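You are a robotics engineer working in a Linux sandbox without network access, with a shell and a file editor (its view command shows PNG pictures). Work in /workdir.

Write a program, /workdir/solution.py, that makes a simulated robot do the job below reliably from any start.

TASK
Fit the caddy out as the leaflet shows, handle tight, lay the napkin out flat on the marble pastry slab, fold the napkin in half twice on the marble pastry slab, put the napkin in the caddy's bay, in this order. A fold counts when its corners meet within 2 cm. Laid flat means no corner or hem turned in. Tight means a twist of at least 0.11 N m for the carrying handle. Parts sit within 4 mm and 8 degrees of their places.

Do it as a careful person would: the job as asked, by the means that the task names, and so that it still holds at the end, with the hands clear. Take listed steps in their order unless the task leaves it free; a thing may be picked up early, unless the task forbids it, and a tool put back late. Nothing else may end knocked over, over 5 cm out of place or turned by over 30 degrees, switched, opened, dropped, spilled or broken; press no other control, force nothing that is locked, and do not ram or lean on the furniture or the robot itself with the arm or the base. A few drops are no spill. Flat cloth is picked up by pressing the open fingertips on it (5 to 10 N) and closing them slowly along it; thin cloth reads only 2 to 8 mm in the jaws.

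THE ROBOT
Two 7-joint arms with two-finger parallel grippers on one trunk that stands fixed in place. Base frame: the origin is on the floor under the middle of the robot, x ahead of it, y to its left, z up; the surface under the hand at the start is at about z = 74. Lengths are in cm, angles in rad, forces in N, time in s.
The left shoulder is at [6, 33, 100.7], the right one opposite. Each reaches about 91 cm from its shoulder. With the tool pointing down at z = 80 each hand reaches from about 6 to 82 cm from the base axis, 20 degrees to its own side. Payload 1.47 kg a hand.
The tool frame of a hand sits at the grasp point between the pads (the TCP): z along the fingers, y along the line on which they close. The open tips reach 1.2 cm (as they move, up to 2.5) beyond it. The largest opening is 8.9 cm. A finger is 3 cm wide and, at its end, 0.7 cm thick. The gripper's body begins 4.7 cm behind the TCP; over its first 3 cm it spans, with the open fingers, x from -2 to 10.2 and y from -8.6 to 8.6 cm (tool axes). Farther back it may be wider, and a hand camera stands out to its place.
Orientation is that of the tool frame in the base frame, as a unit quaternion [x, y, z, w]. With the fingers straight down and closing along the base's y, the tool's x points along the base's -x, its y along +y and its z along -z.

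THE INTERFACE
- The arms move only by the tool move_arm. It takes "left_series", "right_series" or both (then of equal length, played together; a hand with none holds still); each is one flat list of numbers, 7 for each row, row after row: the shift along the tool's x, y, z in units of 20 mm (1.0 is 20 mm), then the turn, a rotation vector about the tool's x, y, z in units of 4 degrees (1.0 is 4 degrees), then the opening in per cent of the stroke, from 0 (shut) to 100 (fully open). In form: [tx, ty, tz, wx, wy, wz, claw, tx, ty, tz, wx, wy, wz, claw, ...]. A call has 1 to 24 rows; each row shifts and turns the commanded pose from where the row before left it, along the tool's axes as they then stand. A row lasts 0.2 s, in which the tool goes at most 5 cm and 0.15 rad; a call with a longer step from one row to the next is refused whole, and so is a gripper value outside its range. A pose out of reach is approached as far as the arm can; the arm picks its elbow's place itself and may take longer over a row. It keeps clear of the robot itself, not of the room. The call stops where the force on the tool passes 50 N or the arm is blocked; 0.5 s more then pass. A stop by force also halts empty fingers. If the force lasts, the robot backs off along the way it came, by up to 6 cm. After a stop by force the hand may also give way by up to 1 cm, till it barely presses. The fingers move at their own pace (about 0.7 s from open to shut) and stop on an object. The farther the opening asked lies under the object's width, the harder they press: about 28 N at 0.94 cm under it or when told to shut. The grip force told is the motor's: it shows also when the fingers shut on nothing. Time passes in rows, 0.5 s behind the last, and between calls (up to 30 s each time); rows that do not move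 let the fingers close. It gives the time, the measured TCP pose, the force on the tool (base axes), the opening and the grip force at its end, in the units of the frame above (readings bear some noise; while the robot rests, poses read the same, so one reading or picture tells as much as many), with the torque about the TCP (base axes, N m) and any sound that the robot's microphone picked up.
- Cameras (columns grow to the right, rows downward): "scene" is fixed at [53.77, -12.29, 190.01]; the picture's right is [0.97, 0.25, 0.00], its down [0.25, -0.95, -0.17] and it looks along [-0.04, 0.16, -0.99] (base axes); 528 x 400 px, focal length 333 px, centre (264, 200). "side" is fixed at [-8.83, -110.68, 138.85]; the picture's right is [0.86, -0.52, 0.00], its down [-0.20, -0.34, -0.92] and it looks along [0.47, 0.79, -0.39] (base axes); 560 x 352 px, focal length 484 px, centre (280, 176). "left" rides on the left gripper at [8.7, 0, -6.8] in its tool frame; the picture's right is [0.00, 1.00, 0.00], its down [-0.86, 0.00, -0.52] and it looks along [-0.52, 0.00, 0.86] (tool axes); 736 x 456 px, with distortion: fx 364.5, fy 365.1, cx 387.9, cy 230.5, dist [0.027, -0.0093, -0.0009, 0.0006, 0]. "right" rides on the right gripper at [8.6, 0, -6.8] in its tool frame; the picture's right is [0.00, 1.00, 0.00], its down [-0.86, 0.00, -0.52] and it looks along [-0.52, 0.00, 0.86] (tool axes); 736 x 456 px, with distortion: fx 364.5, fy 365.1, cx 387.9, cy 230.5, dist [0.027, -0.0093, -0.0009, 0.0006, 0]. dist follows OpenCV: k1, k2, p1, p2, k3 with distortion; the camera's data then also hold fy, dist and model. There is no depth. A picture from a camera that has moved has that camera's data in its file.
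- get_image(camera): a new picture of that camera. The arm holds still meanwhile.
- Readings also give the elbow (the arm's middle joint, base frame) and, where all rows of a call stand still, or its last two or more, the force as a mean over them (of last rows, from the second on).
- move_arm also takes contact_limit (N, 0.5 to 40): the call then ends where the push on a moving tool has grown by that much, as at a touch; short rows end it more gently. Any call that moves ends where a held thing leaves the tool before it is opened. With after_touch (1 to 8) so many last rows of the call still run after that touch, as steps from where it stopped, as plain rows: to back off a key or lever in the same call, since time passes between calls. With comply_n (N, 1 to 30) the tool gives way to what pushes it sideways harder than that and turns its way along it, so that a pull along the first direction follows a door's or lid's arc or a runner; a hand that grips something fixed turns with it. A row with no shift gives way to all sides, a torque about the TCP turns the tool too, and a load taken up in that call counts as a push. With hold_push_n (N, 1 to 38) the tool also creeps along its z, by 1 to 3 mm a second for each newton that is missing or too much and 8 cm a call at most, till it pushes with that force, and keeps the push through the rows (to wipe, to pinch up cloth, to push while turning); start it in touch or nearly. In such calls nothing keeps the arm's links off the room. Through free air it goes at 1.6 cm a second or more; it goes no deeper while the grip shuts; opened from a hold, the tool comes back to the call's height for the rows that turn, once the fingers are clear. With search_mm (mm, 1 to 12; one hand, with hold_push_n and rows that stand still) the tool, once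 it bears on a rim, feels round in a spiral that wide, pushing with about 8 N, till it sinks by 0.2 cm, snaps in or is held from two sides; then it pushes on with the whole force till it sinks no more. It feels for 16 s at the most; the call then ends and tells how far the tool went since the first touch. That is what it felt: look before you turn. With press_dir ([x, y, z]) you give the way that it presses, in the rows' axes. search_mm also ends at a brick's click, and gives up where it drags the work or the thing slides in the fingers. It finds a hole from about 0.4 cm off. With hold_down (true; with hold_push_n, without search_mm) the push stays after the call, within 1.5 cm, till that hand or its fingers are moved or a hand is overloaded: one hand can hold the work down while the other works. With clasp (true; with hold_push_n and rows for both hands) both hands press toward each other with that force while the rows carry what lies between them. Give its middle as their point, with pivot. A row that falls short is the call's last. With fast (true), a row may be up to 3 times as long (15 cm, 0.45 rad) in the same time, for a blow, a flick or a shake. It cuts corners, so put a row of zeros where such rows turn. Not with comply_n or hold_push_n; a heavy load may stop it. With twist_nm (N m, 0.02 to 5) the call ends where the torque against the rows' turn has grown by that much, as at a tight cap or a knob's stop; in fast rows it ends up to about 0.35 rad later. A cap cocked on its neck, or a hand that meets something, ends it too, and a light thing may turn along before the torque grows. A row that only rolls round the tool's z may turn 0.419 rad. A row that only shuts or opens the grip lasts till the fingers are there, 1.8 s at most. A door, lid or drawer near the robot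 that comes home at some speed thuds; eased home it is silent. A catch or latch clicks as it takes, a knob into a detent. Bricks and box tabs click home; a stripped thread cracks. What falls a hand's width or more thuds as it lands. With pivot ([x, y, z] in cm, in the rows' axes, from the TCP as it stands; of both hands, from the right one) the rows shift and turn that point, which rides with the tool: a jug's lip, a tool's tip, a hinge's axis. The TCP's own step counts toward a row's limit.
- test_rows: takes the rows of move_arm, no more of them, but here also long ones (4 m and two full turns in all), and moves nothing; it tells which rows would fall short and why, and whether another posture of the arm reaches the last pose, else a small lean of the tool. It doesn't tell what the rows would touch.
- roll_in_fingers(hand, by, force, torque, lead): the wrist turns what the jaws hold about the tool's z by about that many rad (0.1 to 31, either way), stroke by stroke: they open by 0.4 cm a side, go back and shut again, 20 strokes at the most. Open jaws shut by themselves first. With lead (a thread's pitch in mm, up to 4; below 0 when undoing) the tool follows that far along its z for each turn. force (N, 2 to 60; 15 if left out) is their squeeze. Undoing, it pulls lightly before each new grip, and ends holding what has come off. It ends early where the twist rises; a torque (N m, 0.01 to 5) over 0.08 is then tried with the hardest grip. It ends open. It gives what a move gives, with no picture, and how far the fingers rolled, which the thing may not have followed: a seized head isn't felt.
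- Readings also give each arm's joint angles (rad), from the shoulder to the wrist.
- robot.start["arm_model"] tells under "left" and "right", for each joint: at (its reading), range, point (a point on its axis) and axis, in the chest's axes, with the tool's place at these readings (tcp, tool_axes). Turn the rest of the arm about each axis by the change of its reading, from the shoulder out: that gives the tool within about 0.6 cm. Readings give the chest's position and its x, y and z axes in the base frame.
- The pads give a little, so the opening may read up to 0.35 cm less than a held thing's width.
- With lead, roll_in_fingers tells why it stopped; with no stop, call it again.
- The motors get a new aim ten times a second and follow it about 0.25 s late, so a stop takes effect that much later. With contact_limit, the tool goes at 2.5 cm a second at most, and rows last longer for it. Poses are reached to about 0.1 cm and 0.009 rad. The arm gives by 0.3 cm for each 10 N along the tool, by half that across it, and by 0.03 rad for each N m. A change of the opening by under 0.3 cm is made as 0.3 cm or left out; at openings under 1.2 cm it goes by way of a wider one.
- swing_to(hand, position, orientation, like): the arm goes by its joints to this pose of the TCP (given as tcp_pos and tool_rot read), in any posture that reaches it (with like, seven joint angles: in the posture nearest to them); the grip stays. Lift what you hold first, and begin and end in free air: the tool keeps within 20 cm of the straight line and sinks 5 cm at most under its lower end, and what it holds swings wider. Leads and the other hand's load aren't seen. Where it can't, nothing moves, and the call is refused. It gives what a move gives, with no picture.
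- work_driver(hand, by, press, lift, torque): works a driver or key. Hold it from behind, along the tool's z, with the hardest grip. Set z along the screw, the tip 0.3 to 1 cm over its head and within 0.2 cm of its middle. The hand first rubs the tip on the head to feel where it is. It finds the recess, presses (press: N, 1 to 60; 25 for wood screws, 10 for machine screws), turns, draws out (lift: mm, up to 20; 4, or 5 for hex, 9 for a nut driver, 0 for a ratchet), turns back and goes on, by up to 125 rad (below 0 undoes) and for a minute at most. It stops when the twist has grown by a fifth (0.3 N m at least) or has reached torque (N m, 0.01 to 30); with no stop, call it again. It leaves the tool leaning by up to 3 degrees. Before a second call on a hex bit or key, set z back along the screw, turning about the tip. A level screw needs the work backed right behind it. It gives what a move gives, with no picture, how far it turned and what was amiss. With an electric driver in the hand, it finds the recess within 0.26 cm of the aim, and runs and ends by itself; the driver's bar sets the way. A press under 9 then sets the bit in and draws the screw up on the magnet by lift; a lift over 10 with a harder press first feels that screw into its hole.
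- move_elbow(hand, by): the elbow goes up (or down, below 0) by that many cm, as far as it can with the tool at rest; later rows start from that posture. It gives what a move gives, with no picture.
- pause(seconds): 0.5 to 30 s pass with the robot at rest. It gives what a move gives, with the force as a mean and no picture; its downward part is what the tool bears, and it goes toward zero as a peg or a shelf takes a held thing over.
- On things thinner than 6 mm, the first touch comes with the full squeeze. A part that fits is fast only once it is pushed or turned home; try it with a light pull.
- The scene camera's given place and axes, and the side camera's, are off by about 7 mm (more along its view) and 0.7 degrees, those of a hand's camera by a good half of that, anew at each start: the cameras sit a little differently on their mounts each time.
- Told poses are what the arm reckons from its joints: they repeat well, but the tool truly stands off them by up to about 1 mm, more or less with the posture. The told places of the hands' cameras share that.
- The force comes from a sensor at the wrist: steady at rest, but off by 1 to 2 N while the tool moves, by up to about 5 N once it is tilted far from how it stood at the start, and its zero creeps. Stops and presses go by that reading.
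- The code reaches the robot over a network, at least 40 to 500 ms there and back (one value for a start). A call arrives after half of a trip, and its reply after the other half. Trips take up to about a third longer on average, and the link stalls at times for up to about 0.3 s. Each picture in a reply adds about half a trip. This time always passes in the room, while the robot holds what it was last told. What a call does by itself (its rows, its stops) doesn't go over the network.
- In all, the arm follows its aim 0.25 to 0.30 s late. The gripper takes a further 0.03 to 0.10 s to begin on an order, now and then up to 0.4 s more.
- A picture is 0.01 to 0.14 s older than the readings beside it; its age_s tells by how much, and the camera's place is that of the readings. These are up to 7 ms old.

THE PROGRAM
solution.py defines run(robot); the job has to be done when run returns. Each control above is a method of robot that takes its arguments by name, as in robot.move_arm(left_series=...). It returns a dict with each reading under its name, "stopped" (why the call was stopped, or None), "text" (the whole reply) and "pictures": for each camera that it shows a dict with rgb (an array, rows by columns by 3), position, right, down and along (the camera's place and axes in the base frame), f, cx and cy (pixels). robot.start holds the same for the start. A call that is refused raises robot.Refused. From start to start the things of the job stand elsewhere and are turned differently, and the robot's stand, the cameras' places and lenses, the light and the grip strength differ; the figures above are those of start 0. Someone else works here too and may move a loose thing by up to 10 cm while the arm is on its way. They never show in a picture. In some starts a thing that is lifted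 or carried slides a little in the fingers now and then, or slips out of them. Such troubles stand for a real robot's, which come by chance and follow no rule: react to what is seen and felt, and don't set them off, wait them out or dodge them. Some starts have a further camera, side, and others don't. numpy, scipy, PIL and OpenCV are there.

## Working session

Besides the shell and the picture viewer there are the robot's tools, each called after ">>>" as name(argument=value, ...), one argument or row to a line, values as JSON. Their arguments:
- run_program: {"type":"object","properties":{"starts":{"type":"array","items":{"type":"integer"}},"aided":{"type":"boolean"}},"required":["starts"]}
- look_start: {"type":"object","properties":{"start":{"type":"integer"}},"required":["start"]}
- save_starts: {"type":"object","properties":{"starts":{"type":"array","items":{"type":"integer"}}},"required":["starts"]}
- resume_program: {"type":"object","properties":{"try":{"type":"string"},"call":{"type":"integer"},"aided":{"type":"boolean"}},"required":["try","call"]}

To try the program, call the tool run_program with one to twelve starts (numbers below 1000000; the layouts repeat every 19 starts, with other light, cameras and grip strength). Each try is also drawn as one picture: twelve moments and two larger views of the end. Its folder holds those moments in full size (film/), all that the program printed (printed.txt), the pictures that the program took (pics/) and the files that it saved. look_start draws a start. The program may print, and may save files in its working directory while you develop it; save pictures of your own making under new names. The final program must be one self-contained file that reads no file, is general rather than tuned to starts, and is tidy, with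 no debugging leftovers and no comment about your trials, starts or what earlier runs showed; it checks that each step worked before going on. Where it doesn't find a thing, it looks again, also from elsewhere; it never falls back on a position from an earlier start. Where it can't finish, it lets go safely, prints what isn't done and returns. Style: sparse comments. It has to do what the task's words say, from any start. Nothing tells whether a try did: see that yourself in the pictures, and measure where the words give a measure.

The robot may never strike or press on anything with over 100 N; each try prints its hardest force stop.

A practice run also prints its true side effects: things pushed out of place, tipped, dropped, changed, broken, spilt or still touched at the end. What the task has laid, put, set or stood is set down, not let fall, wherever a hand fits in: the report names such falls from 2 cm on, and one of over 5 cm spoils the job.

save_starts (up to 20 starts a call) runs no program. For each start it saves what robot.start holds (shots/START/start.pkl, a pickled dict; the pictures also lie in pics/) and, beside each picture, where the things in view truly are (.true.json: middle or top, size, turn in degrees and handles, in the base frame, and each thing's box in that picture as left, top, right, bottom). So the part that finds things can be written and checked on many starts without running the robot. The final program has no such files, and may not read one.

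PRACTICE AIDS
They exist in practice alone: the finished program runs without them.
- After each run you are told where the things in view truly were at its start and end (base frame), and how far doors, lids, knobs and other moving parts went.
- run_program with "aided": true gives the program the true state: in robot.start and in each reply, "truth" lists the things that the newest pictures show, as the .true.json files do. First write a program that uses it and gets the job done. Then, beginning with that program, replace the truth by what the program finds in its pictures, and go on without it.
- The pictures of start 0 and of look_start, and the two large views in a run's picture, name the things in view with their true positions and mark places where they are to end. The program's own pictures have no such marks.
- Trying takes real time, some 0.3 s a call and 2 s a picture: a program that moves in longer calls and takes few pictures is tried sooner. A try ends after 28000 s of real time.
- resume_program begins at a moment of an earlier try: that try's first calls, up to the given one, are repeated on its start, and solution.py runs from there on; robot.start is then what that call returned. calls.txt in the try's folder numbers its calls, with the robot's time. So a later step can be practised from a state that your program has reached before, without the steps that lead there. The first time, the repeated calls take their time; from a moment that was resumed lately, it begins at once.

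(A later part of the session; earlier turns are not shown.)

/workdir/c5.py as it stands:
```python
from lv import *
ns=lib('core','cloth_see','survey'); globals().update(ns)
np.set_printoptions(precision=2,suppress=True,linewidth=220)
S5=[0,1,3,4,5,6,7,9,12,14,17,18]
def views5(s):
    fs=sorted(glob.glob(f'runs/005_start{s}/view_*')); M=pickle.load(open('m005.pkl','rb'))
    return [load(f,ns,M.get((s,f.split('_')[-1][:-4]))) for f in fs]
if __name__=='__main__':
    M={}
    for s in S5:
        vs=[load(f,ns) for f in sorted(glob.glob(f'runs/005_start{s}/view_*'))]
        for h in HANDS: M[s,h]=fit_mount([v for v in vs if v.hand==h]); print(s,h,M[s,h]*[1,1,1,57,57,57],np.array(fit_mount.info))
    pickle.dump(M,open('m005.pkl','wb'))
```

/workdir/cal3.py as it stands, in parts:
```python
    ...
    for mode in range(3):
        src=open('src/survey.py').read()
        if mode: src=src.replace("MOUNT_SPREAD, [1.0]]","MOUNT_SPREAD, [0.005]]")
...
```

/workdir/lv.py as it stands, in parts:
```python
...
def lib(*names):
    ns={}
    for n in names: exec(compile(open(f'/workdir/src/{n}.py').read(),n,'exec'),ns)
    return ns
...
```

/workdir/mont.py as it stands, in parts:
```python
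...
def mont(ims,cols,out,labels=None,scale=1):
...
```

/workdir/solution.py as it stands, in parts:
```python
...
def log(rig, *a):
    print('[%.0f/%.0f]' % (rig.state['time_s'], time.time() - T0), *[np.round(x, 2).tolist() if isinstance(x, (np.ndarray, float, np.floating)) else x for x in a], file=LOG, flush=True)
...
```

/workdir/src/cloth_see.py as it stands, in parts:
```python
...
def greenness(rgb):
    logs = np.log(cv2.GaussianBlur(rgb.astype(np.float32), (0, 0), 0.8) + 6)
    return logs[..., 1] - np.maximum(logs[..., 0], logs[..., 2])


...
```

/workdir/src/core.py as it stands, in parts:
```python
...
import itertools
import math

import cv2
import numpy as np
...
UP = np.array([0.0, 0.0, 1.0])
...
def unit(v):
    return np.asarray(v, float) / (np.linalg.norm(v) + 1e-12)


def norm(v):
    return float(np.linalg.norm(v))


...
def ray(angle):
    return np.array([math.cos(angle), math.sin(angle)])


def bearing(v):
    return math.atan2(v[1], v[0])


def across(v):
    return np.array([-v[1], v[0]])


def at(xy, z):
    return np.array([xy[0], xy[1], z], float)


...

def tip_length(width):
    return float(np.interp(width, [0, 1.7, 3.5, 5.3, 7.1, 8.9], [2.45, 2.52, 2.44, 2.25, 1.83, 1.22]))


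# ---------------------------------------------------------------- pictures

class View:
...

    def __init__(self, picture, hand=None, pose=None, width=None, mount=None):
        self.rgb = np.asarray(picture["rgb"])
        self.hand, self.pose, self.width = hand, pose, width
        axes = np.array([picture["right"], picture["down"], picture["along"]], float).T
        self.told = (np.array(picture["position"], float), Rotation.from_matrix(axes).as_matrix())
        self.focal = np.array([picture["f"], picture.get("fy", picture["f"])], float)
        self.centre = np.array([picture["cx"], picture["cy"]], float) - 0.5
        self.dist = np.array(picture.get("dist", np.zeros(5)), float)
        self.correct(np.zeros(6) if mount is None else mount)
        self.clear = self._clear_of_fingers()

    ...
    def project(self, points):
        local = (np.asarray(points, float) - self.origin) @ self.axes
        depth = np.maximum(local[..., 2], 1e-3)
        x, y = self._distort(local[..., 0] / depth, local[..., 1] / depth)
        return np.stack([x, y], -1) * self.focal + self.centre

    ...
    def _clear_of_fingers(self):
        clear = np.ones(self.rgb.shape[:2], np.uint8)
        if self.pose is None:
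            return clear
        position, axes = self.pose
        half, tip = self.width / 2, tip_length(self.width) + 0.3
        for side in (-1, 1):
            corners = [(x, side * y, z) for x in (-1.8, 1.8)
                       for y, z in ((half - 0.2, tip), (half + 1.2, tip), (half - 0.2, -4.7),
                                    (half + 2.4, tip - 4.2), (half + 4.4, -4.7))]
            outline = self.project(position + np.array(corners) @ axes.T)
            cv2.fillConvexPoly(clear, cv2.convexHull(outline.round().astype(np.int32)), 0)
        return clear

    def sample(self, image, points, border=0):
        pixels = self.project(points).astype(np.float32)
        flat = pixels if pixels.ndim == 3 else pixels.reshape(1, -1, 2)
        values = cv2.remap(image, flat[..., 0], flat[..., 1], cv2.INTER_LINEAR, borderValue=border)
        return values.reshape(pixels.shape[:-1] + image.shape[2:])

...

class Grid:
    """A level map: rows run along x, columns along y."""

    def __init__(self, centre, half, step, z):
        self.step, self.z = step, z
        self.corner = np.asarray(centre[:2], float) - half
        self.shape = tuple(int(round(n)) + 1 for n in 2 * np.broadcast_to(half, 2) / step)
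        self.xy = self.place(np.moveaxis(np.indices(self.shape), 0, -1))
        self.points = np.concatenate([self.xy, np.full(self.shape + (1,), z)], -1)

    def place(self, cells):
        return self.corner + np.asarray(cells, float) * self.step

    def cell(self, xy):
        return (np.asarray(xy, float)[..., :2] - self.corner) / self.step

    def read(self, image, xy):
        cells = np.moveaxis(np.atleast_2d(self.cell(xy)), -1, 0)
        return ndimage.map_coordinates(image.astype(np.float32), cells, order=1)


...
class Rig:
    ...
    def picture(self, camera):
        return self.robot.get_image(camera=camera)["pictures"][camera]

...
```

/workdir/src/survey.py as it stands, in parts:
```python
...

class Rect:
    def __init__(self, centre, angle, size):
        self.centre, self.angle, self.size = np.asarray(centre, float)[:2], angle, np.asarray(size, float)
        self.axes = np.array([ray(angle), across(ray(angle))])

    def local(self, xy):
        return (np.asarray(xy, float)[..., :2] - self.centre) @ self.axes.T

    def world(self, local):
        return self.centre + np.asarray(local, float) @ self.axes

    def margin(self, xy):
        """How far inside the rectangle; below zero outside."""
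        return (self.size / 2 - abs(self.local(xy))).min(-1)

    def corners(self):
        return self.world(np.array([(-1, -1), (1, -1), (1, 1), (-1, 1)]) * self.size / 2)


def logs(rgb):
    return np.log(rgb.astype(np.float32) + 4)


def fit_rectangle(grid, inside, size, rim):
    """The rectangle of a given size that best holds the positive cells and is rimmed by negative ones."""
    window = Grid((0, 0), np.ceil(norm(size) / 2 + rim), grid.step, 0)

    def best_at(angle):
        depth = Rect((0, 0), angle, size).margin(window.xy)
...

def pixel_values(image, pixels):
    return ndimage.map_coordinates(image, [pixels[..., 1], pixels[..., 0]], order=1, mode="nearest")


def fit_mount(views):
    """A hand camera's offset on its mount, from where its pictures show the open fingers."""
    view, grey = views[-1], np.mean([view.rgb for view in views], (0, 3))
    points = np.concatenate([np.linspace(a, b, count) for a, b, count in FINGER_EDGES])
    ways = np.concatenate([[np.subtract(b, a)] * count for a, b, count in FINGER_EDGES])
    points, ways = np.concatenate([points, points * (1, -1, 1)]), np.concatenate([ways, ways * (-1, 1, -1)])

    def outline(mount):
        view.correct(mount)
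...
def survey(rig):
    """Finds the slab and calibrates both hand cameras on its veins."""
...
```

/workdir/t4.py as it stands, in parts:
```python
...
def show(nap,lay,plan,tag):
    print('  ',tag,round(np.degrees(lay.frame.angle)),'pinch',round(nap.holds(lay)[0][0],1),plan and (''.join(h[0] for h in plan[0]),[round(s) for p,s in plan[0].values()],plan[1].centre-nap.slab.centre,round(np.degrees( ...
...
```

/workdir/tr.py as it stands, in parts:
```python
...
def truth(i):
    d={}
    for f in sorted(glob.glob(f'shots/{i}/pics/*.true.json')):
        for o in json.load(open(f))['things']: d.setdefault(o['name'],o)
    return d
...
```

View /workdir/v/a.png

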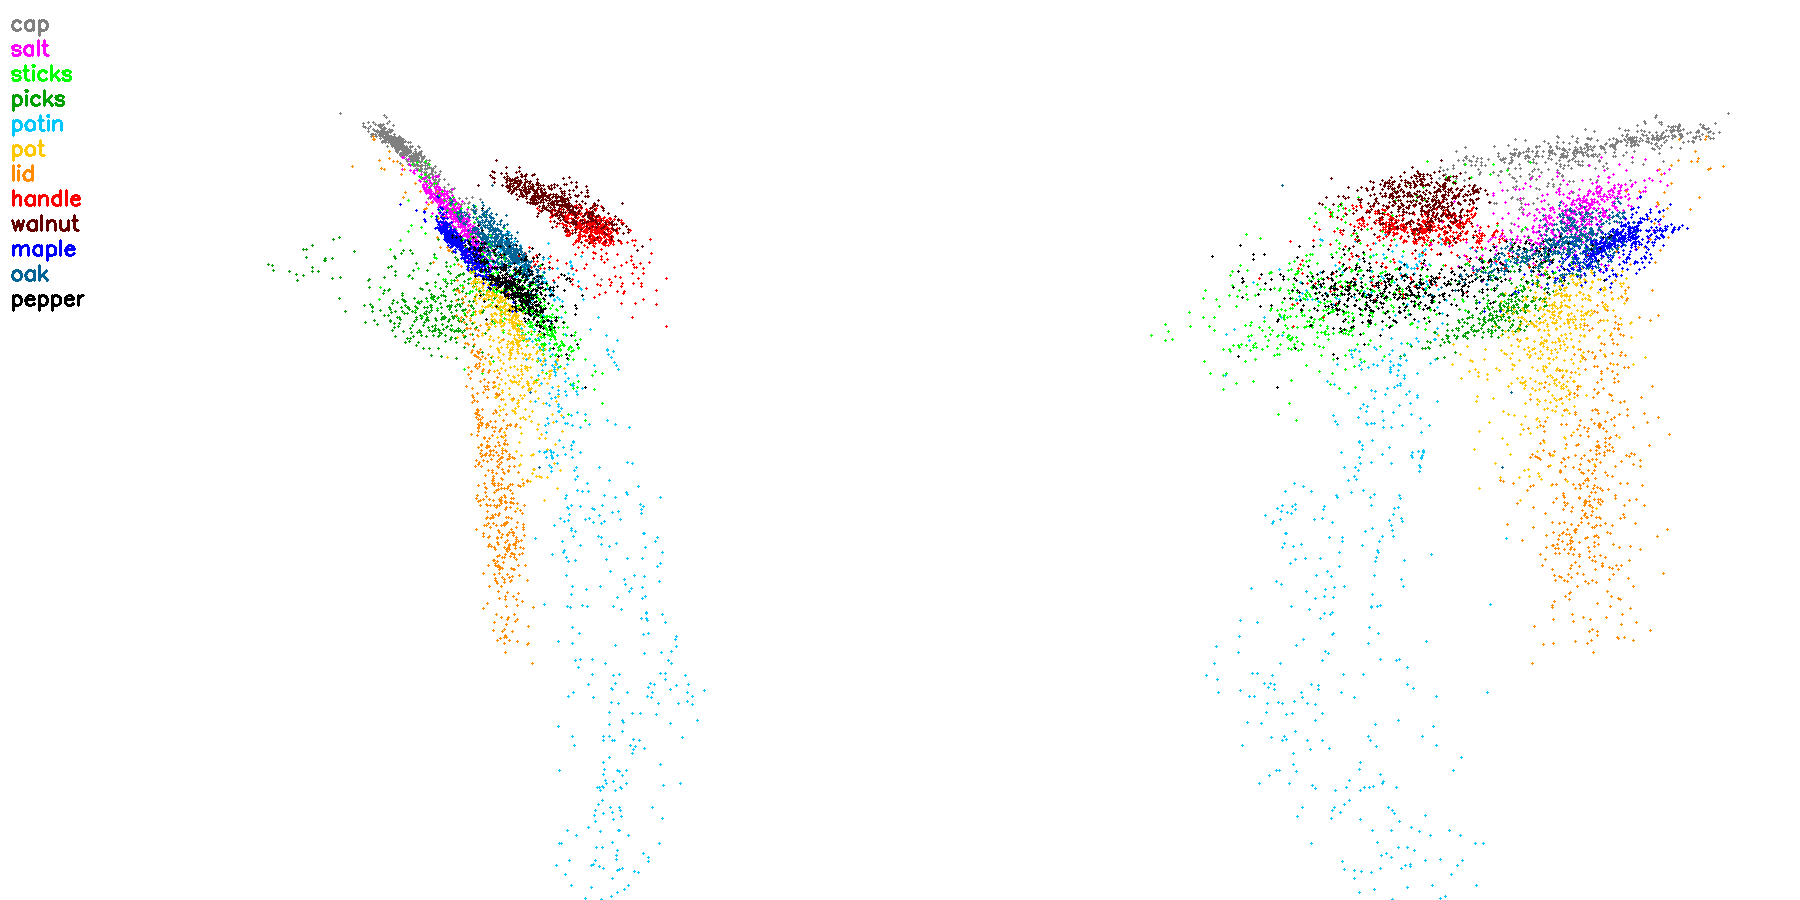

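```bash
cd /workdir && python3 - <<'E'
import re
s=open('src/core.py').read()
s=s.replace('''def tip_length(width):''','''def ramp(value, zero, one):
    return np.clip((value - zero) / (one - zero), 0, 1)


def units(v):
    return v / (np.linalg.norm(v, axis=-1, keepdims=True) + 1e-9)


def tip_length(width):''')
s=s.replace('''# ---------------------------------------------------------------- pictures
''','''class Rect:
    def __init__(self, centre, angle, size=(0, 0)):
        self.centre, self.angle, self.size = np.asarray(centre, float)[:2], angle, np.asarray(size, float)
        self.axes = np.array([ray(angle), across(ray(angle))])

    def local(self, xy):
        return (np.asarray(xy, float)[..., :2] - self.centre) @ self.axes.T

    def world(self, local):
        return self.centre + np.asarray(local, float) @ self.axes

    def margin(self, xy):
        """How far inside the rectangle; below zero outside."""
        return (self.size / 2 - abs(self.local(xy))).min(-1)

    def corners(self):
        return self.world(np.array([(-1, -1), (1, -1), (1, 1), (-1, 1)]) * self.size / 2)


# ---------------------------------------------------------------- pictures

def pixel_values(image, pixels):
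    flat = pixels.astype(np.float32).reshape(-1, 2)
    padded = np.resize(flat, (len(flat) // 512 + 1, 512, 2))
    values = cv2.remap(image, padded, None, cv2.INTER_LINEAR)
    return values.reshape((-1,) + image.shape[2:])[:len(flat)].reshape(pixels.shape[:-1] + image.shape[2:])

''')
s=s.replace('''    def __init__(self, picture, hand=None, pose=None, width=None, mount=None):
        self.rgb = np.asarray(picture["rgb"])
''','''    def __init__(self, picture, hand=None, pose=None, width=None, mount=None, white=None):
        self.rgb, self.white = np.asarray(picture["rgb"]), white
''')
a=s.index('    def sample(self, image'); b=s.index('class Grid:')
s=s[:a]+'''    def sample(self, image, points):
        return pixel_values(image, self.project(points))

    def sees(self, points):
        return self.sample(self.clear, points) > 0.99

    @cached_property
    def tones(self):
        """Redness, blueness and lightness as logarithms, all zero on white marble."""
        tone = np.log(cv2.GaussianBlur(self.rgb.astype(np.float32), (0, 0), 0.8) + 4)
        tone -= np.log(self.white + 4).astype(np.float32)
        return np.dstack([tone[..., 0] - tone[..., 1], tone[..., 2] - tone[..., 1], tone[..., 1]])

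    @cached_property
    def paints(self):
        """How much each pixel looks like each of the things' surfaces, from 0 to 1."""
        red, blue, light = np.moveaxis(self.tones, -1, 0)
        walnut = ramp(red + 0.6 * blue, 0.09, 0.16) * ramp(light, -0.45, -0.7)
        yellow = ramp(blue, -0.42, -0.62) * ramp(red, 0.07, 0.13) * ramp(red + 0.4 * blue, 0.05, 0.0)
        dark = ramp(light, -0.6, -1.0)
        return {"silver": ramp(blue, -0.2, -0.08) * ramp(red, 0.14, 0.07) * ramp(light, -1.3, -0.9),
                "cream": ramp(light, -0.95, -0.65) * ramp(blue, -0.48, -0.33),
                "black": dark * (1 - walnut * ramp(blue, -0.35, -0.25)),
                "green": ramp(red + 0.38 * blue, -0.04, -0.12) * ramp(red, 0.17, 0.1),
                "yellow": yellow, "walnut": walnut, "dark": dark}


'''+s[b:]
s=s.replace('import math\n','import math\nfrom functools import cached_property\n')
s=s.replace('''            return clear
        position, axes = self.pose''','''            return clear.astype(np.float32)
        position, axes = self.pose''').replace('''astype(np.int32)), 0)
        return clear
''','''astype(np.int32)), 0)
        return clear.astype(np.float32)
''')
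open('src/core.py','w').write(s)
s=open('src/survey.py').read()
a=s.index('class Rect:'); b=s.index('def logs')
s=s[:a]+s[b:]
a=s.index('def pixel_values'); b=s.index('def fit_mount')
s=s[:a]+s[b:]
open('src/survey.py','w').write(s)
E
cat > src/parts_see.py <<'E'
# ---------------------------------------------------------------- seeing the caddy and its parts

def fit_edges(views, curves, spread, reaches=(6, 3.5, 2.5)):
    """Shifts a model onto the edges in the pictures; gives the shift and the share of edges found in place.

    curves(view, shift) gives the function from a shift to the edge points in sight, and their directions.
    """
    x, spread = np.zeros(len(spread)), np.array(spread, float)
    for reach in reaches:
        steps, terms = np.arange(-reach, reach + 0.1, 0.5), []
        for view in views:
            place, ways = curves(view, x * spread)
            points = place(x * spread)
            pixels = view.project(points)
            normals = units(view.project(points + 0.01 * ways) - pixels)[:, ::-1] * (-1, 1)
            probes = pixels[:, None] + steps[:, None] * normals[:, None]
            slope = (pixel_values(view.tones, probes + normals[:, None])
                     - pixel_values(view.tones, probes - normals[:, None]))
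            slope = np.linalg.norm(slope * (2.0, 1.2, 1.0), axis=-1)
            peak = np.argmax(slope * np.exp(-0.7 * (steps / reach) ** 2), 1)
            strength = slope[np.arange(len(peak)), peak]
            near = np.maximum(slope - 0.7 * strength[:, None], 0) * (abs(steps - steps[peak, None]) < 2.1) + 1e-9
            edges = pixels + (near @ steps / near.sum(1))[:, None] * normals
            seen = pixel_values(view.clear, probes).min(1) > 0.99
            terms.append((view, place, edges, normals, seen * ramp(strength, 0.05, 0.16), seen))

        def gaps(x):
            return np.concatenate([((view.project(place(x * spread)) - edges) * normals).sum(1)
                                   for view, place, edges, normals, _, _ in terms])

        weight, seen = (np.concatenate([term[i] for term in terms]) for i in (4, 5))
        slopes = np.array([gaps(x + 0.01 * way) - gaps(x - 0.01 * way) for way in np.eye(len(x))]).T / 0.02
        base = gaps(x) - slopes @ x
        for _ in range(8):
            misfit = base + slopes @ x
            trust = 0.5 * weight / (1 + (misfit / (0.25 * reach)) ** 2)
            x = np.linalg.solve(slopes.T * trust @ slopes + np.eye(len(x)), -slopes.T * trust @ base)
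    return x * spread, float(weight @ ramp(abs(misfit), 1.8, 0.8) / max(seen.sum(), 20))


def sideways(axis, toward):
    """Two directions square to an axis, the first as near to `toward` as can be."""
    second = units(np.cross(axis, toward + (1e-4, 2e-4, 0)))
    return np.cross(second, axis), second


class Place:
    """Where a part is: the middle of its foot and the direction of its axis."""

    def __init__(self, foot, axis=UP, score=0.0):
        self.foot, self.axis, self.score = np.array(foot, float), unit(axis), score
        self.tilt = math.acos(min(self.axis[2], 1.0))

    def along(self, height):
        return self.foot + height * self.axis


class Shape:
    """A turned part: its profile as (height, radius, paint up to the next point), and the rims that show."""

    def __init__(self, profile, rims, key):
        self.profile = np.array([point[:2] for point in profile], float)
        self.height, self.radius = self.profile.max(0)
        self.rims, self.key = np.array(rims, float), key
        self.spots = {}
        for (z0, r0, paint), (z1, r1, _) in zip(profile, profile[1:]):
            if paint:
                inner, outer = self.spots.setdefault(paint, ([], []))
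                length, upright = math.hypot(z1 - z0, r1 - r0), z1 - z0 > abs(r1 - r0)
                angles = np.linspace(-1.2, 1.2, 5) if upright else np.linspace(-np.pi, np.pi, 8, endpoint=False)
                for t in (0.15, 0.5, 0.85) if length > 1 else (0.5,):
                    z, r = z0 + t * (z1 - z0), r0 + t * (r1 - r0)
                    inner += [(z, r, a, (r0 - r1) * r, (z1 - z0) * r) for a in angles]
                    rim = max(r0, r1) if upright else self.radius_at(z0 - 0.05)
                    outer += [(z, rim + 0.5, a) for a in ((-1.57, 1.57) if upright else (-1.57, -2.4, 3.14, 2.4, 1.57))]

    def radius_at(self, z):
        return np.interp(z, *self.profile.T, left=0, right=0)

    def likeness(self, views, feet, axes):
        """How well the pictures' colours fit the part in each of these places, up to 1."""
        sums = {paint: np.zeros((4, len(feet))) for paint in self.spots}
        for view in views:
            sight = units(view.origin - feet - axes * self.height / 2)
            frame = np.stack([axes, *sideways(axes, sight)], 1)
            facing = (frame[:, :2] * sight[:, None]).sum(-1)
            for paint, groups in self.spots.items():
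                for row, spots in zip((0, 2), groups):
                    z, r, angle, *normal = np.array(spots).T
                    pixels = view.project(feet[:, None] + np.stack([z, r * np.cos(angle), r * np.sin(angle)], 1) @ frame)
                    weight = pixel_values(view.clear, pixels)
                    if normal:
                        weight = weight * np.maximum(facing @ [normal[0], normal[1] * np.cos(angle)], 0) ** 2
                    sums[paint][row] += (weight * pixel_values(view.paints[paint], pixels)).sum(1)
                    sums[paint][row + 1] += weight.sum(1)
        marks = [(inside + 0.1) / (seen + 0.4) - 0.7 * (paint != "cream") * outside / (around + 1)
                 for paint, (inside, seen, outside, around) in sums.items()]
        return (np.mean(marks, 0) + np.min(marks, 0)) / 2

    def refine(self, views, place, spread, reaches=(6, 3.5, 2.5)):
        """The place fitted to the part's edges; spread is the leeway (level, upward, tilt)."""
        middle, tilts = place.along(self.height / 2), np.array(sideways(place.axis, UP))

        def moved(shift):
            axis = unit(place.axis + shift[3:] @ tilts)
            return middle + shift[:3] - axis * self.height / 2, axis

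        def curves(view, shift):
            foot, axis = moved(shift)
            frame = np.array([axis, *sideways(axis, view.origin - foot)])
            eye = frame @ (view.origin - foot)
            spots = [(z, r, a, 0) for z, r in self.rims for a in np.linspace(-np.pi, np.pi, int(16 * r), False)]
            for (z0, r0), (z1, r1) in zip(self.profile, self.profile[1:]):
                if r0 == r1 and eye[1] > 0.2 * abs(eye[0]):
                    spots += [(z, r0, side * math.acos(min(r0 / eye[1], 1)), 1)
                              for z in np.arange(z0 + 0.25, z1 - 0.2, 0.4) for side in (-1, 1)]
            z, r, angle, straight = np.array(spots).T
            local = np.stack([z, r * np.cos(angle), r * np.sin(angle)], 1)
            rays = local[:, None] + units(eye - local)[:, None] * np.geomspace(0.1, 11, 30)[:, None]
            shown = (np.hypot(rays[..., 1], rays[..., 2]) > self.radius_at(rays[..., 0]) - 0.02).all(1)
            ways = np.stack([straight, (straight - 1) * np.sin(angle), (1 - straight) * np.cos(angle)], 1)

            def points(shift):
                foot, axis = moved(shift)
                return foot + local[shown] @ np.array([axis, *sideways(axis, frame[1])])

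            return points, ways[shown] @ frame

        level, upward, tilt = spread
        shift, share = fit_edges(views, curves, (level, level, upward, tilt, tilt), reaches)
        foot, axis = moved(shift)
        return Place(foot, axis, (share + self.likeness(views, foot[None], axis[None])[0]) / 2)

    def nearby(self, views, place, ways, reach):
        """The best place by colours within reach of a given one, along two directions."""
        for span in (reach, reach / 6):
            steps = np.stack(np.meshgrid(*[np.linspace(-span, span, 13)] * 2), -1).reshape(-1, 2)
            feet = place.foot + steps @ ways
            marks = self.likeness(views, feet, np.tile(place.axis, (len(feet), 1)))
            place = Place(feet[np.argmax(marks - 0.01 * np.linalg.norm(steps, axis=1))], place.axis)
        return place

    def search(self, views, grid, allowed, floors, tilts):
        """The part's likeliest place within a map, standing or at any of these tilts."""
        height, paint = self.key
        keys = [cv2.blur(view.paints[paint] * view.clear, (9, 9)) for view in views]
        found = []
        for tilt, floor in itertools.product(tilts, floors):
            rise = height * math.cos(tilt) + self.radius * math.sin(tilt) * (1 if tilt > 1 else 0.3)
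            points = grid.points + (floor + rise - grid.z) * UP
            mark = (sum(view.sample(key, points) for view, key in zip(views, keys))
                    / (sum(view.sample(view.clear, points) for view in views) + 0.3)) * allowed
            mark -= 0.8 * cv2.blur(mark, (int(7 / grid.step),) * 2)
            points = points.reshape(-1, 3)[np.argsort(-mark.ravel())[:60 if tilt else 250]]
            angles = np.linspace(0, 2 * np.pi, 1 + int(20 * math.sin(tilt)), False)
            axes = np.tile([at(math.sin(tilt) * ray(angle), math.cos(tilt)) for angle in angles], (len(points), 1))
            feet = np.repeat(points, len(angles), 0) - height * axes
            best = np.argmax(self.likeness(views, feet, axes))
            place = self.nearby(views, Place(feet[best], axes[best]), np.eye(3)[:2], 0.6)
            found.append(self.refine(views, place, (1.0, 0.5, 0.2 if tilt else 0.002), (7, 5, 3.5, 2.5)))
        return max(found, key=lambda place: place.score - 0.03 * (place.tilt > 0.02))


def shaker(paint):
    return Shape([(0, 1.5, None), (0.2, 1.7, paint), (5.4, 1.7, None), (5.41, 1.56, None), (6.45, 1.56, "silver"),
                  (6.6, 0, None)], [(0.2, 1.7), (5.4, 1.7), (6.45, 1.56)], (6.3, "silver"))


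SHAPES = {
    "handle": Shape([(0, 0.3, None), (1.0, 0.3, None), (1.01, 0.8, None), (1.4, 0.8, None), (1.41, 0.5, None),
                     (7.6, 0.5, None), (7.61, 1.0, None), (8.0, 1.3, "walnut"), (10.2, 1.3, "walnut"),
                     (10.6, 1.0, "walnut"), (10.61, 0, None)], [(8.0, 1.3), (10.2, 1.3)], (9.6, "walnut")),
    "salt shaker": shaker("cream"),
    "pepper shaker": shaker("black"),
    "toothpick holder": Shape([(0, 1.2, None), (0.2, 1.4, "green"), (4.6, 1.4, None), (4.61, 1.05, None),
                               (6.19, 1.1, "dark"), (6.2, 0, None)], [(0.2, 1.4), (4.6, 1.4)], (5.2, "dark")),
    "mustard pot": Shape([(0, 2.0, None), (0.2, 2.2, "yellow"), (4.19, 2.2, "yellow"), (4.2, 1.9, "dark"),
                          (4.21, 0, None)], [(0.2, 2.2), (4.19, 2.2)], (3.5, "dark")),
    "lid": Shape([(0, 1.8, None), (0.6, 1.8, None), (0.61, 2.2, None), (1.0, 2.2, "yellow"), (1.01, 0.65, "yellow"),
                  (2.69, 0.65, None), (2.7, 0, None)], [(1.0, 2.2), (2.69, 0.65)], (1.0, "yellow"))}
E
cat > p1.py <<'E'
from c5 import *
import time
ns=lib('core','cloth_see','survey','parts_see'); globals().update(ns)
import c5; c5.ns=ns
NAMES={'handle':'carrying handle','lid':'mustard pot lid'}
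def prep(s):
    vs=views5(s); T={}
    for v in vs[::-1]:
        for k,o in v.truth.items(): T.setdefault(k,o)
    sl=T['marble pastry slab']['top']; g=Grid(sl,20,0.25,74); W=[]
    for v in vs:
        if v.hand!='left': continue
        rgb=v.sample(v.rgb,g.points); ok=v.sees(g.points)&(greenness(rgb)<0.05)
        if ok.sum()>3000:
            px=rgb[ok].astype(float); W.append(np.median(px[px[:,1]>np.percentile(px[:,1],60)],0))
    for v in vs: v.white=np.median(W,0)
    return vs,T
def overlay(v,shape,p,im,k=1,off=(0,0),col=(255,0,255)):
    e=np.array(sideways(p.axis,v.origin-p.foot))
    for z,r in shape.rims:
        for a in np.linspace(0,6.28,30):
            q=(v.project(p.along(z)+r*ray(a)@e)-off+0.5)*k-0.5; cv2.circle(im,(int(round(q[0])),int(round(q[1]))),0 if k==1 else 1,col,-1)
if __name__=='__main__':
  for s in S5:
    vs,T=prep(s); V=[vs[7],vs[9],vs[10]]; c=T['table caddy']; g=Grid(np.array(c['centre'][:2])+(0,12),32,0.5,74)
    sl=Rect(T['marble pastry slab']['top'],0,(47,45)); allowed=((sl.margin(g.xy)<0)&(g.xy[...,0]>sl.centre[0]-25)).astype(np.float32)
    out=[];t=time.time()
    for n,sh in SHAPES.items():
        p=sh.search(V,g,allowed,(74,75,75.8),(0,)); o=T[NAMES.get(n,n)]
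        q=sh.search(V,g,allowed,(74,75),(0.5,1.57))
        e=p.along(sh.height/2)-o['centre']; f=q.along(sh.height/2)-o['centre']
        out.append('%s %.2f [%.2f %.2f %.2f] /%.2f %.1f %d'%(n[:3],p.score,*e,q.score,norm(f),np.degrees(q.tilt)))
    print(s,' | '.join(out),'%.1fs'%(time.time()-t))
E
python3 p1.py
```

```text
0 han 0.59 [3.47 -34.11 -1.76] /0.62 16.5 99 | sal 0.63 [24.22 -20.16 0.83] /0.61 35.7 27 | pep 0.67 [-0.19 -0.06 -0.53] /0.42 1.7 13 | too 0.57 [0.18 0.04 -0.49] /0.42 1.0 19 | mus 0.59 [-0.18 0.25 -1.64] /0.59 1.4 6 | lid 0.72 [-0.05 0.07 -0.40] /0.69 0.7 14 1.6s
1 han 0.60 [14.50 -17.74 -1.15] /0.64 34.9 86 | sal 0.64 [39.44 7.36 0.27] /0.74 0.5 2 | pep 0.63 [0.14 0.20 -0.89] /0.45 1.0 15 | too 0.54 [0.07 0.16 0.36] /0.37 32.5 41 | mus 0.54 [0.05 0.70 -1.09] /0.51 1.2 16 | lid 0.53 [25.15 3.96 -1.02] /0.70 24.5 28 1.6s
3 han 0.76 [0.01 -0.00 -0.36] /0.71 31.9 92 | sal 0.62 [40.07 -12.14 0.02] /0.74 0.9 2 | pep 0.70 [-0.19 -0.04 -0.43] /0.52 1.1 18 | too 0.52 [-0.15 -0.12 -0.37] /0.50 0.7 8 | mus 0.54 [-0.07 0.24 -2.02] /0.57 1.4 13 | lid 0.81 [-0.05 -0.10 -0.57] /0.82 0.6 5 1.6s
4 han 0.63 [2.49 -37.99 -0.68] /0.62 21.6 103 | sal 0.57 [42.65 -3.93 0.12] /0.57 32.7 82 | pep 0.62 [-0.22 0.08 -0.24] /0.61 0.5 2 | too 0.48 [-0.20 -0.12 -1.15] /0.36 26.7 34 | mus 0.58 [-0.11 0.33 -1.13] /0.50 2.4 27 | lid 0.60 [0.06 0.09 -0.85] /0.59 17.2 92 1.6s
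5 han 0.59 [0.66 -31.11 -1.83] /0.64 36.2 38 | sal 0.79 [-0.06 -0.09 -0.53] /0.64 7.5 30 | pep 0.67 [0.01 -0.07 -0.11] /0.64 0.8 8 | too 0.61 [-0.09 -0.12 0.20] /0.47 32.7 26 | mus 0.66 [0.28 0.46 -1.72] /0.69 1.8 7 | lid 0.73 [0.15 -0.08 -0.63] /0.74 0.7 8 1.5s
6 han 0.56 [0.19 -31.58 0.20] /0.58 37.8 35 | sal 0.57 [43.04 -12.74 -0.96] /0.58 37.5 81 | pep 0.37 [-0.10 0.33 1.07] /0.37 49.9 88 | too 0.54 [-0.15 -0.12 -0.68] /0.54 0.3 5 | mus 0.57 [-0.00 0.44 -0.94] /0.59 1.8 12 | lid 0.77 [0.03 -0.15 -0.78] /0.71 1.0 34 1.5s
7 han 0.50 [2.72 -32.56 0.21] /0.77 30.5 87 | sal 0.56 [42.74 -12.95 -1.05] /0.60 46.5 28 | pep 0.73 [-0.34 0.22 -1.00] /0.72 1.1 1 | too 0.50 [-0.11 -0.05 -0.25] /0.51 0.8 5 | mus 0.53 [-0.15 0.41 -1.34] /0.71 0.9 36 | lid 0.72 [0.13 -0.00 -1.22] /0.68 27.7 88 1.5s
9 han 0.54 [-3.37 -37.42 -1.88] /0.63 20.6 93 | sal 0.80 [-0.16 -0.03 -0.69] /0.79 0.8 1 | pep 0.68 [0.18 0.14 -0.91] /0.57 31.4 45 | too 0.64 [-0.06 -0.13 -0.84] /0.57 0.3 4 | mus 0.59 [0.24 0.43 -1.76] /0.63 1.5 5 | lid 0.71 [0.16 -0.07 -0.77] /0.74 0.6 6 1.5s
12 han 0.55 [2.92 -30.89 0.47] /0.63 28.8 92 | sal 0.57 [27.56 -18.52 0.82] /0.68 43.3 39 | pep 0.78 [-0.31 0.06 -0.61] /0.77 0.7 1 | too 0.54 [-0.13 -0.08 -0.91] /0.52 0.9 7 | mus 0.56 [-0.26 0.30 -1.92] /0.59 1.9 8 | lid 0.79 [-0.03 0.15 -0.54] /0.69 29.3 90 1.6s
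14 han 0.52 [6.37 -36.25 -0.15] /0.64 31.5 92 | sal 0.40 [26.70 -17.70 0.62] /0.72 46.0 83 | pep 0.73 [-0.37 0.20 -0.55] /0.58 0.6 7 | too 0.59 [0.31 0.06 -0.73] /0.59 1.0 4 | mus 0.53 [-0.38 0.55 -1.02] /0.50 1.7 9 | lid 0.72 [-0.06 0.11 -0.62] /0.74 0.7 5 1.5s
17 han 0.58 [15.71 -16.48 -1.98] /0.63 31.4 92 | sal 0.54 [41.28 -8.26 0.79] /0.75 6.4 26 | pep 0.72 [0.08 0.06 -0.45] /0.67 0.6 4 | too 0.58 [0.37 0.02 -0.60] /0.54 21.8 17 | mus 0.53 [0.28 0.51 -2.11] /0.53 2.2 5 | lid 0.73 [0.11 -0.03 -0.45] /0.72 0.5 3 1.5s
18 han 0.58 [17.56 -17.92 -1.73] /0.59 23.3 23 | sal 0.55 [37.02 -15.90 -1.13] /0.64 1.1 8 | pep 0.71 [-0.33 0.01 -1.01] /0.64 0.9 8 | too 0.52 [-0.24 -0.31 -0.89] /0.61 35.5 22 | mus 0.48 [1.20 -0.05 1.00] /0.47 1.2 98 | lid 0.66 [0.14 -0.24 -1.54] /0.63 1.0 30 1.5s
```

```bash
cd /workdir && cat > p2.py <<'E'
from p1 import *
ims=[]
for s,i in ((0,7),(9,7),(4,9),(12,10),(5,11)):
    vs,T=prep(s); v=vs[i]; print([np.round(vs[j].origin).tolist() for j in (7,9,10,11)])
    for n,sh in SHAPES.items():
        o=T[NAMES.get(n,n)]; p=Place(at(o['centre'],o['foot_top_z'][0])); c=v.project(p.along(sh.height/2)).round().astype(int); R=48
        im=cv2.copyMakeBorder(v.rgb,400,400,400,400,0)[max(0,c[1]+400-R):c[1]+400+R,max(0,c[0]+400-R):c[0]+400+R]
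        if im.shape[:2]!=(2*R,2*R): im=np.zeros((2*R,2*R,3),np.uint8)
        im=cv2.resize(im,None,fx=3,fy=3,interpolation=cv2.INTER_CUBIC); overlay(v,sh,p,im,3,c-R); ims.append(im[...,::-1])
mont(ims,6,'v/a.png')
E
python3 p2.py
```

```text
[[34.0, 31.0, 123.0], [43.0, 43.0, 109.0], [44.0, 35.0, 109.0], [51.0, 9.0, 101.0]]
[[27.0, 29.0, 125.0], [36.0, 39.0, 111.0], [37.0, 30.0, 111.0], [35.0, 23.0, 103.0]]
[[42.0, 25.0, 123.0], [50.0, 35.0, 110.0], [51.0, 27.0, 110.0], [51.0, 21.0, 101.0]]
[[30.0, 35.0, 124.0], [39.0, 48.0, 110.0], [39.0, 39.0, 110.0], [50.0, 24.0, 102.0]]
[[45.0, 31.0, 124.0], [53.0, 43.0, 110.0], [54.0, 34.0, 110.0], [65.0, 20.0, 102.0]]
```

View /workdir/v/a.png

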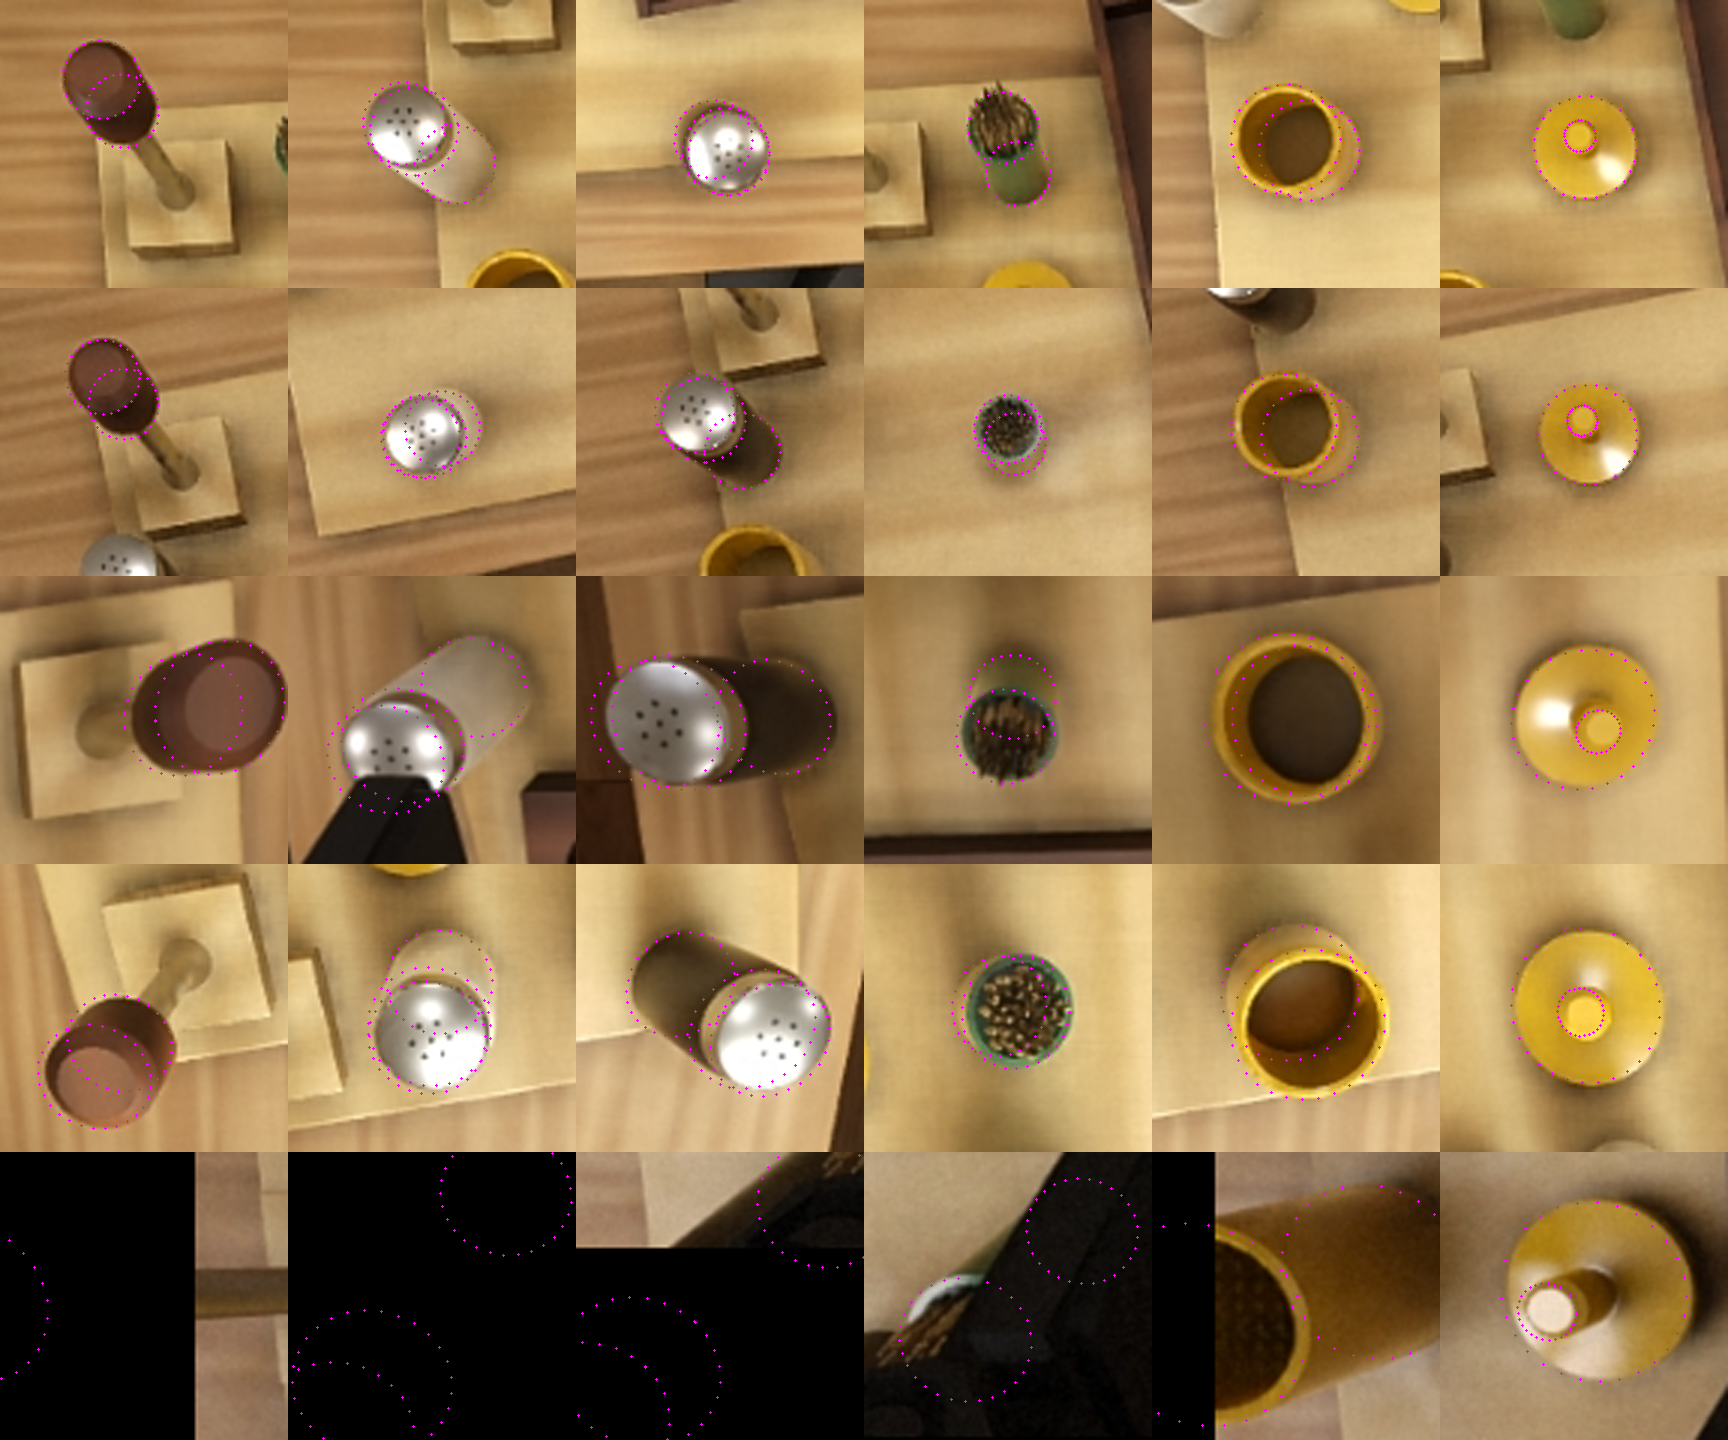

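```bash
cd /workdir && cat > p3.py <<'E'
from p1 import *
acc={}
Z=np.arange(-0.5,11.2,0.05); R=np.arange(0.2,2.7,0.025)
for s in S5:
    vs,T=prep(s)
    for n,sh in SHAPES.items():
        o=T[NAMES.get(n,n)]
        if o['tilt']>3: continue
        foot=at(o['centre'],o['foot_top_z'][0])
        for v in vs[7:]:
            if v.hand!='left': continue
            d=v.origin-foot-UP*sh.height/2; ob=math.atan2(norm(d[:2]),d[2])
            if ob<0.2 or norm(d)>45: continue
            if not hasattr(v,'gx'):
                t=v.tones*np.float32((2,1.2,1)); v.gx=cv2.Sobel(t,-1,1,0)/8; v.gy=cv2.Sobel(t,-1,0,1)/8
            for half,angs in (('far',np.linspace(1.7,4.58,9)),('near',np.linspace(-1.44,1.44,9))):
                for a in angs+bearing(d):
                    P=foot+Z[:,None,None]*UP+R[None,:,None]*at(ray(a),0); px=v.project(P); nn=units(v.project(P+0.01*at(across(ray(a)),0))-px)
                    g=np.linalg.norm(pixel_values(v.gx,px)*nn[...,1:]-pixel_values(v.gy,px)*nn[...,:1],axis=-1); w=pixel_values(v.clear,px)>0.99
                    A=acc.setdefault((n,half),np.zeros((2,)+g.shape)); A[0]+=np.tanh(g/0.12)*w; A[1]+=w
ims=[]
for k,A in acc.items():
    m=A[0]/(A[1]+5); pk=np.argwhere((m==ndimage.maximum_filter(m,(15,9)))&(m>0.3)); print(k,[(round(Z[i],2).item(),round(R[j],2).item(),round(m[i,j],2).item()) for i,j in pk])
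    ims.append(cv2.applyColorMap(cv2.resize((m[::-1]*280).clip(0,255).astype(np.uint8),(140,702)),cv2.COLORMAP_INFERNO))
mont(ims,12,'v/a.png',[k[0][:4]+k[1][0] for k in acc])
E
python3 p3.py
```

```text
('handle', 'far') [(0.4, 2.62, 0.32), (1.15, 0.8, 0.38), (1.25, 2.2, 0.36), (4.4, 0.5, 0.54), (4.4, 2.25, 0.31), (5.0, 0.2, 0.5), (5.45, 1.25, 0.39), (6.0, 0.97, 0.42), (6.3, 0.47, 0.34), (6.85, 0.2, 0.34), (7.1, 1.35, 0.4), (10.15, 1.22, 0.8)]
('handle', 'near') [(-0.5, 2.32, 0.5), (0.55, 0.75, 0.55), (7.95, 0.42, 0.37), (8.0, 1.22, 0.88), (10.1, 1.3, 0.63), (10.55, 0.9, 0.5), (11.05, 1.12, 0.48)]
('salt shaker', 'far') [(0.15, 1.77, 0.31), (1.05, 1.8, 0.32), (4.2, 0.2, 0.39), (4.55, 1.32, 0.41), (4.95, 0.55, 0.44), (4.95, 1.77, 0.52), (5.05, 0.2, 0.43), (5.45, 2.47, 0.34), (6.25, 1.47, 0.78), (6.45, 0.2, 0.39), (7.1, 0.35, 0.5), (7.45, 2.68, 0.3), (7.5, 2.45, 0.31), (7.75, 0.2, 0.42), (8.45, 0.57, 0.41), (9.6, 0.2, 0.34), (11.1, 0.25, 0.32)]
('salt shaker', 'near') [(0.1, 1.7, 0.49), (3.95, 1.77, 0.32), (5.2, 0.2, 0.42), (5.3, 1.47, 0.75), (6.1, 1.47, 0.8), (6.5, 0.55, 0.38), (7.35, 0.3, 0.47), (7.35, 0.57, 0.45), (7.4, 0.8, 0.43), (7.9, 1.4, 0.43), (8.1, 1.95, 0.41), (8.4, 0.2, 0.38), (8.8, 0.82, 0.36), (8.95, 1.0, 0.36), (9.05, 0.45, 0.37), (9.05, 1.22, 0.35), (9.5, 1.65, 0.33), (9.95, 0.28, 0.32), (9.95, 0.6, 0.31), (10.0, 0.77, 0.3), (10.15, 2.32, 0.34), (10.4, 0.25, 0.32), (10.9, 2.65, 0.31)]
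('pepper shaker', 'far') [(-0.3, 1.7, 0.47), (0.05, 2.68, 0.32), (0.6, 0.7, 0.39), (0.6, 2.68, 0.32), (0.8, 0.2, 0.44), (1.6, 1.67, 0.51), (1.95, 0.2, 0.43), (2.65, 1.75, 0.53), (2.8, 2.58, 0.34), (3.15, 1.75, 0.54), (3.4, 0.2, 0.37), (4.1, 0.55, 0.43), (4.2, 2.35, 0.39), (5.0, 0.5, 0.42), (5.15, 0.2, 0.46), (6.25, 1.5, 0.8), (6.5, 0.2, 0.38), (6.95, 0.38, 0.45), (8.35, 0.42, 0.46), (8.65, 0.25, 0.46), (9.55, 0.28, 0.32)]
('pepper shaker', 'near') [(-0.15, 1.55, 0.72), (2.25, 1.65, 0.53), (3.25, 1.65, 0.54), (4.0, 1.65, 0.54), (5.25, 1.5, 0.85), (5.4, 0.2, 0.43), (6.15, 1.5, 0.83), (6.45, 0.55, 0.4), (7.2, 0.2, 0.39), (7.25, 0.38, 0.41), (7.35, 0.8, 0.37), (7.8, 0.22, 0.39), (7.8, 1.27, 0.41), (8.4, 0.97, 0.36), (9.3, 1.87, 0.32), (9.35, 0.22, 0.37), (10.0, 0.65, 0.35), (10.05, 1.12, 0.31)]
('toothpick holder', 'far') [(-0.15, 0.2, 0.38), (3.35, 0.22, 0.68), (3.55, 0.52, 0.66), (3.55, 0.75, 0.66), (3.8, 1.37, 0.78), (4.5, 0.47, 0.64), (4.85, 1.12, 0.76), (6.0, 0.62, 0.74), (8.85, 0.2, 0.35), (9.6, 2.0, 0.3), (10.35, 1.75, 0.3), (10.95, 1.37, 0.32), (11.1, 1.17, 0.31)]
('toothpick holder', 'near') [(-0.45, 0.2, 0.38), (-0.05, 1.3, 0.63), (3.8, 0.52, 0.78), (4.5, 1.15, 0.94), (5.5, 0.62, 0.65), (6.0, 0.85, 0.67), (6.45, 0.32, 0.63), (8.5, 0.52, 0.4), (9.05, 0.32, 0.38), (9.45, 0.2, 0.38), (9.45, 0.82, 0.34), (9.45, 1.12, 0.35), (9.7, 1.52, 0.33), (9.85, 1.65, 0.34), (10.05, 0.6, 0.36), (10.4, 1.55, 0.33), (10.45, 1.12, 0.34), (10.45, 1.85, 0.34), (10.8, 2.22, 0.33), (10.9, 1.87, 0.34), (10.9, 2.5, 0.33)]
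('mustard pot', 'far') [(-0.0, 0.2, 0.4), (0.75, 1.85, 0.79), (1.15, 0.28, 0.48), (1.4, 1.07, 0.63), (4.1, 1.87, 0.95), (5.6, 0.45, 0.59), (7.7, 0.25, 0.53)]
('mustard pot', 'near') [(-0.05, 2.17, 0.55), (1.85, 0.38, 0.48), (2.4, 0.2, 0.51), (3.0, 0.2, 0.51), (3.6, 0.52, 0.49), (4.15, 1.87, 0.94), (4.2, 1.2, 0.48), (4.25, 0.72, 0.47), (4.7, 0.82, 0.47), (5.05, 0.2, 0.5), (5.45, 1.25, 0.51), (6.0, 0.45, 0.53), (6.0, 1.02, 0.5), (6.5, 1.45, 0.53), (6.6, 0.82, 0.51), (7.6, 1.32, 0.49), (7.65, 1.45, 0.49), (8.5, 0.2, 0.48), (9.95, 1.1, 0.37), (10.2, 0.38, 0.3), (10.8, 1.75, 0.32), (10.95, 1.55, 0.32)]
('lid', 'far') [(-0.2, 0.2, 0.66), (0.7, 0.6, 0.67), (0.85, 2.15, 0.85), (2.6, 0.52, 0.68)]
('lid', 'near') [(0.6, 2.2, 0.86), (0.9, 0.47, 0.94), (3.9, 0.2, 0.41)]
```

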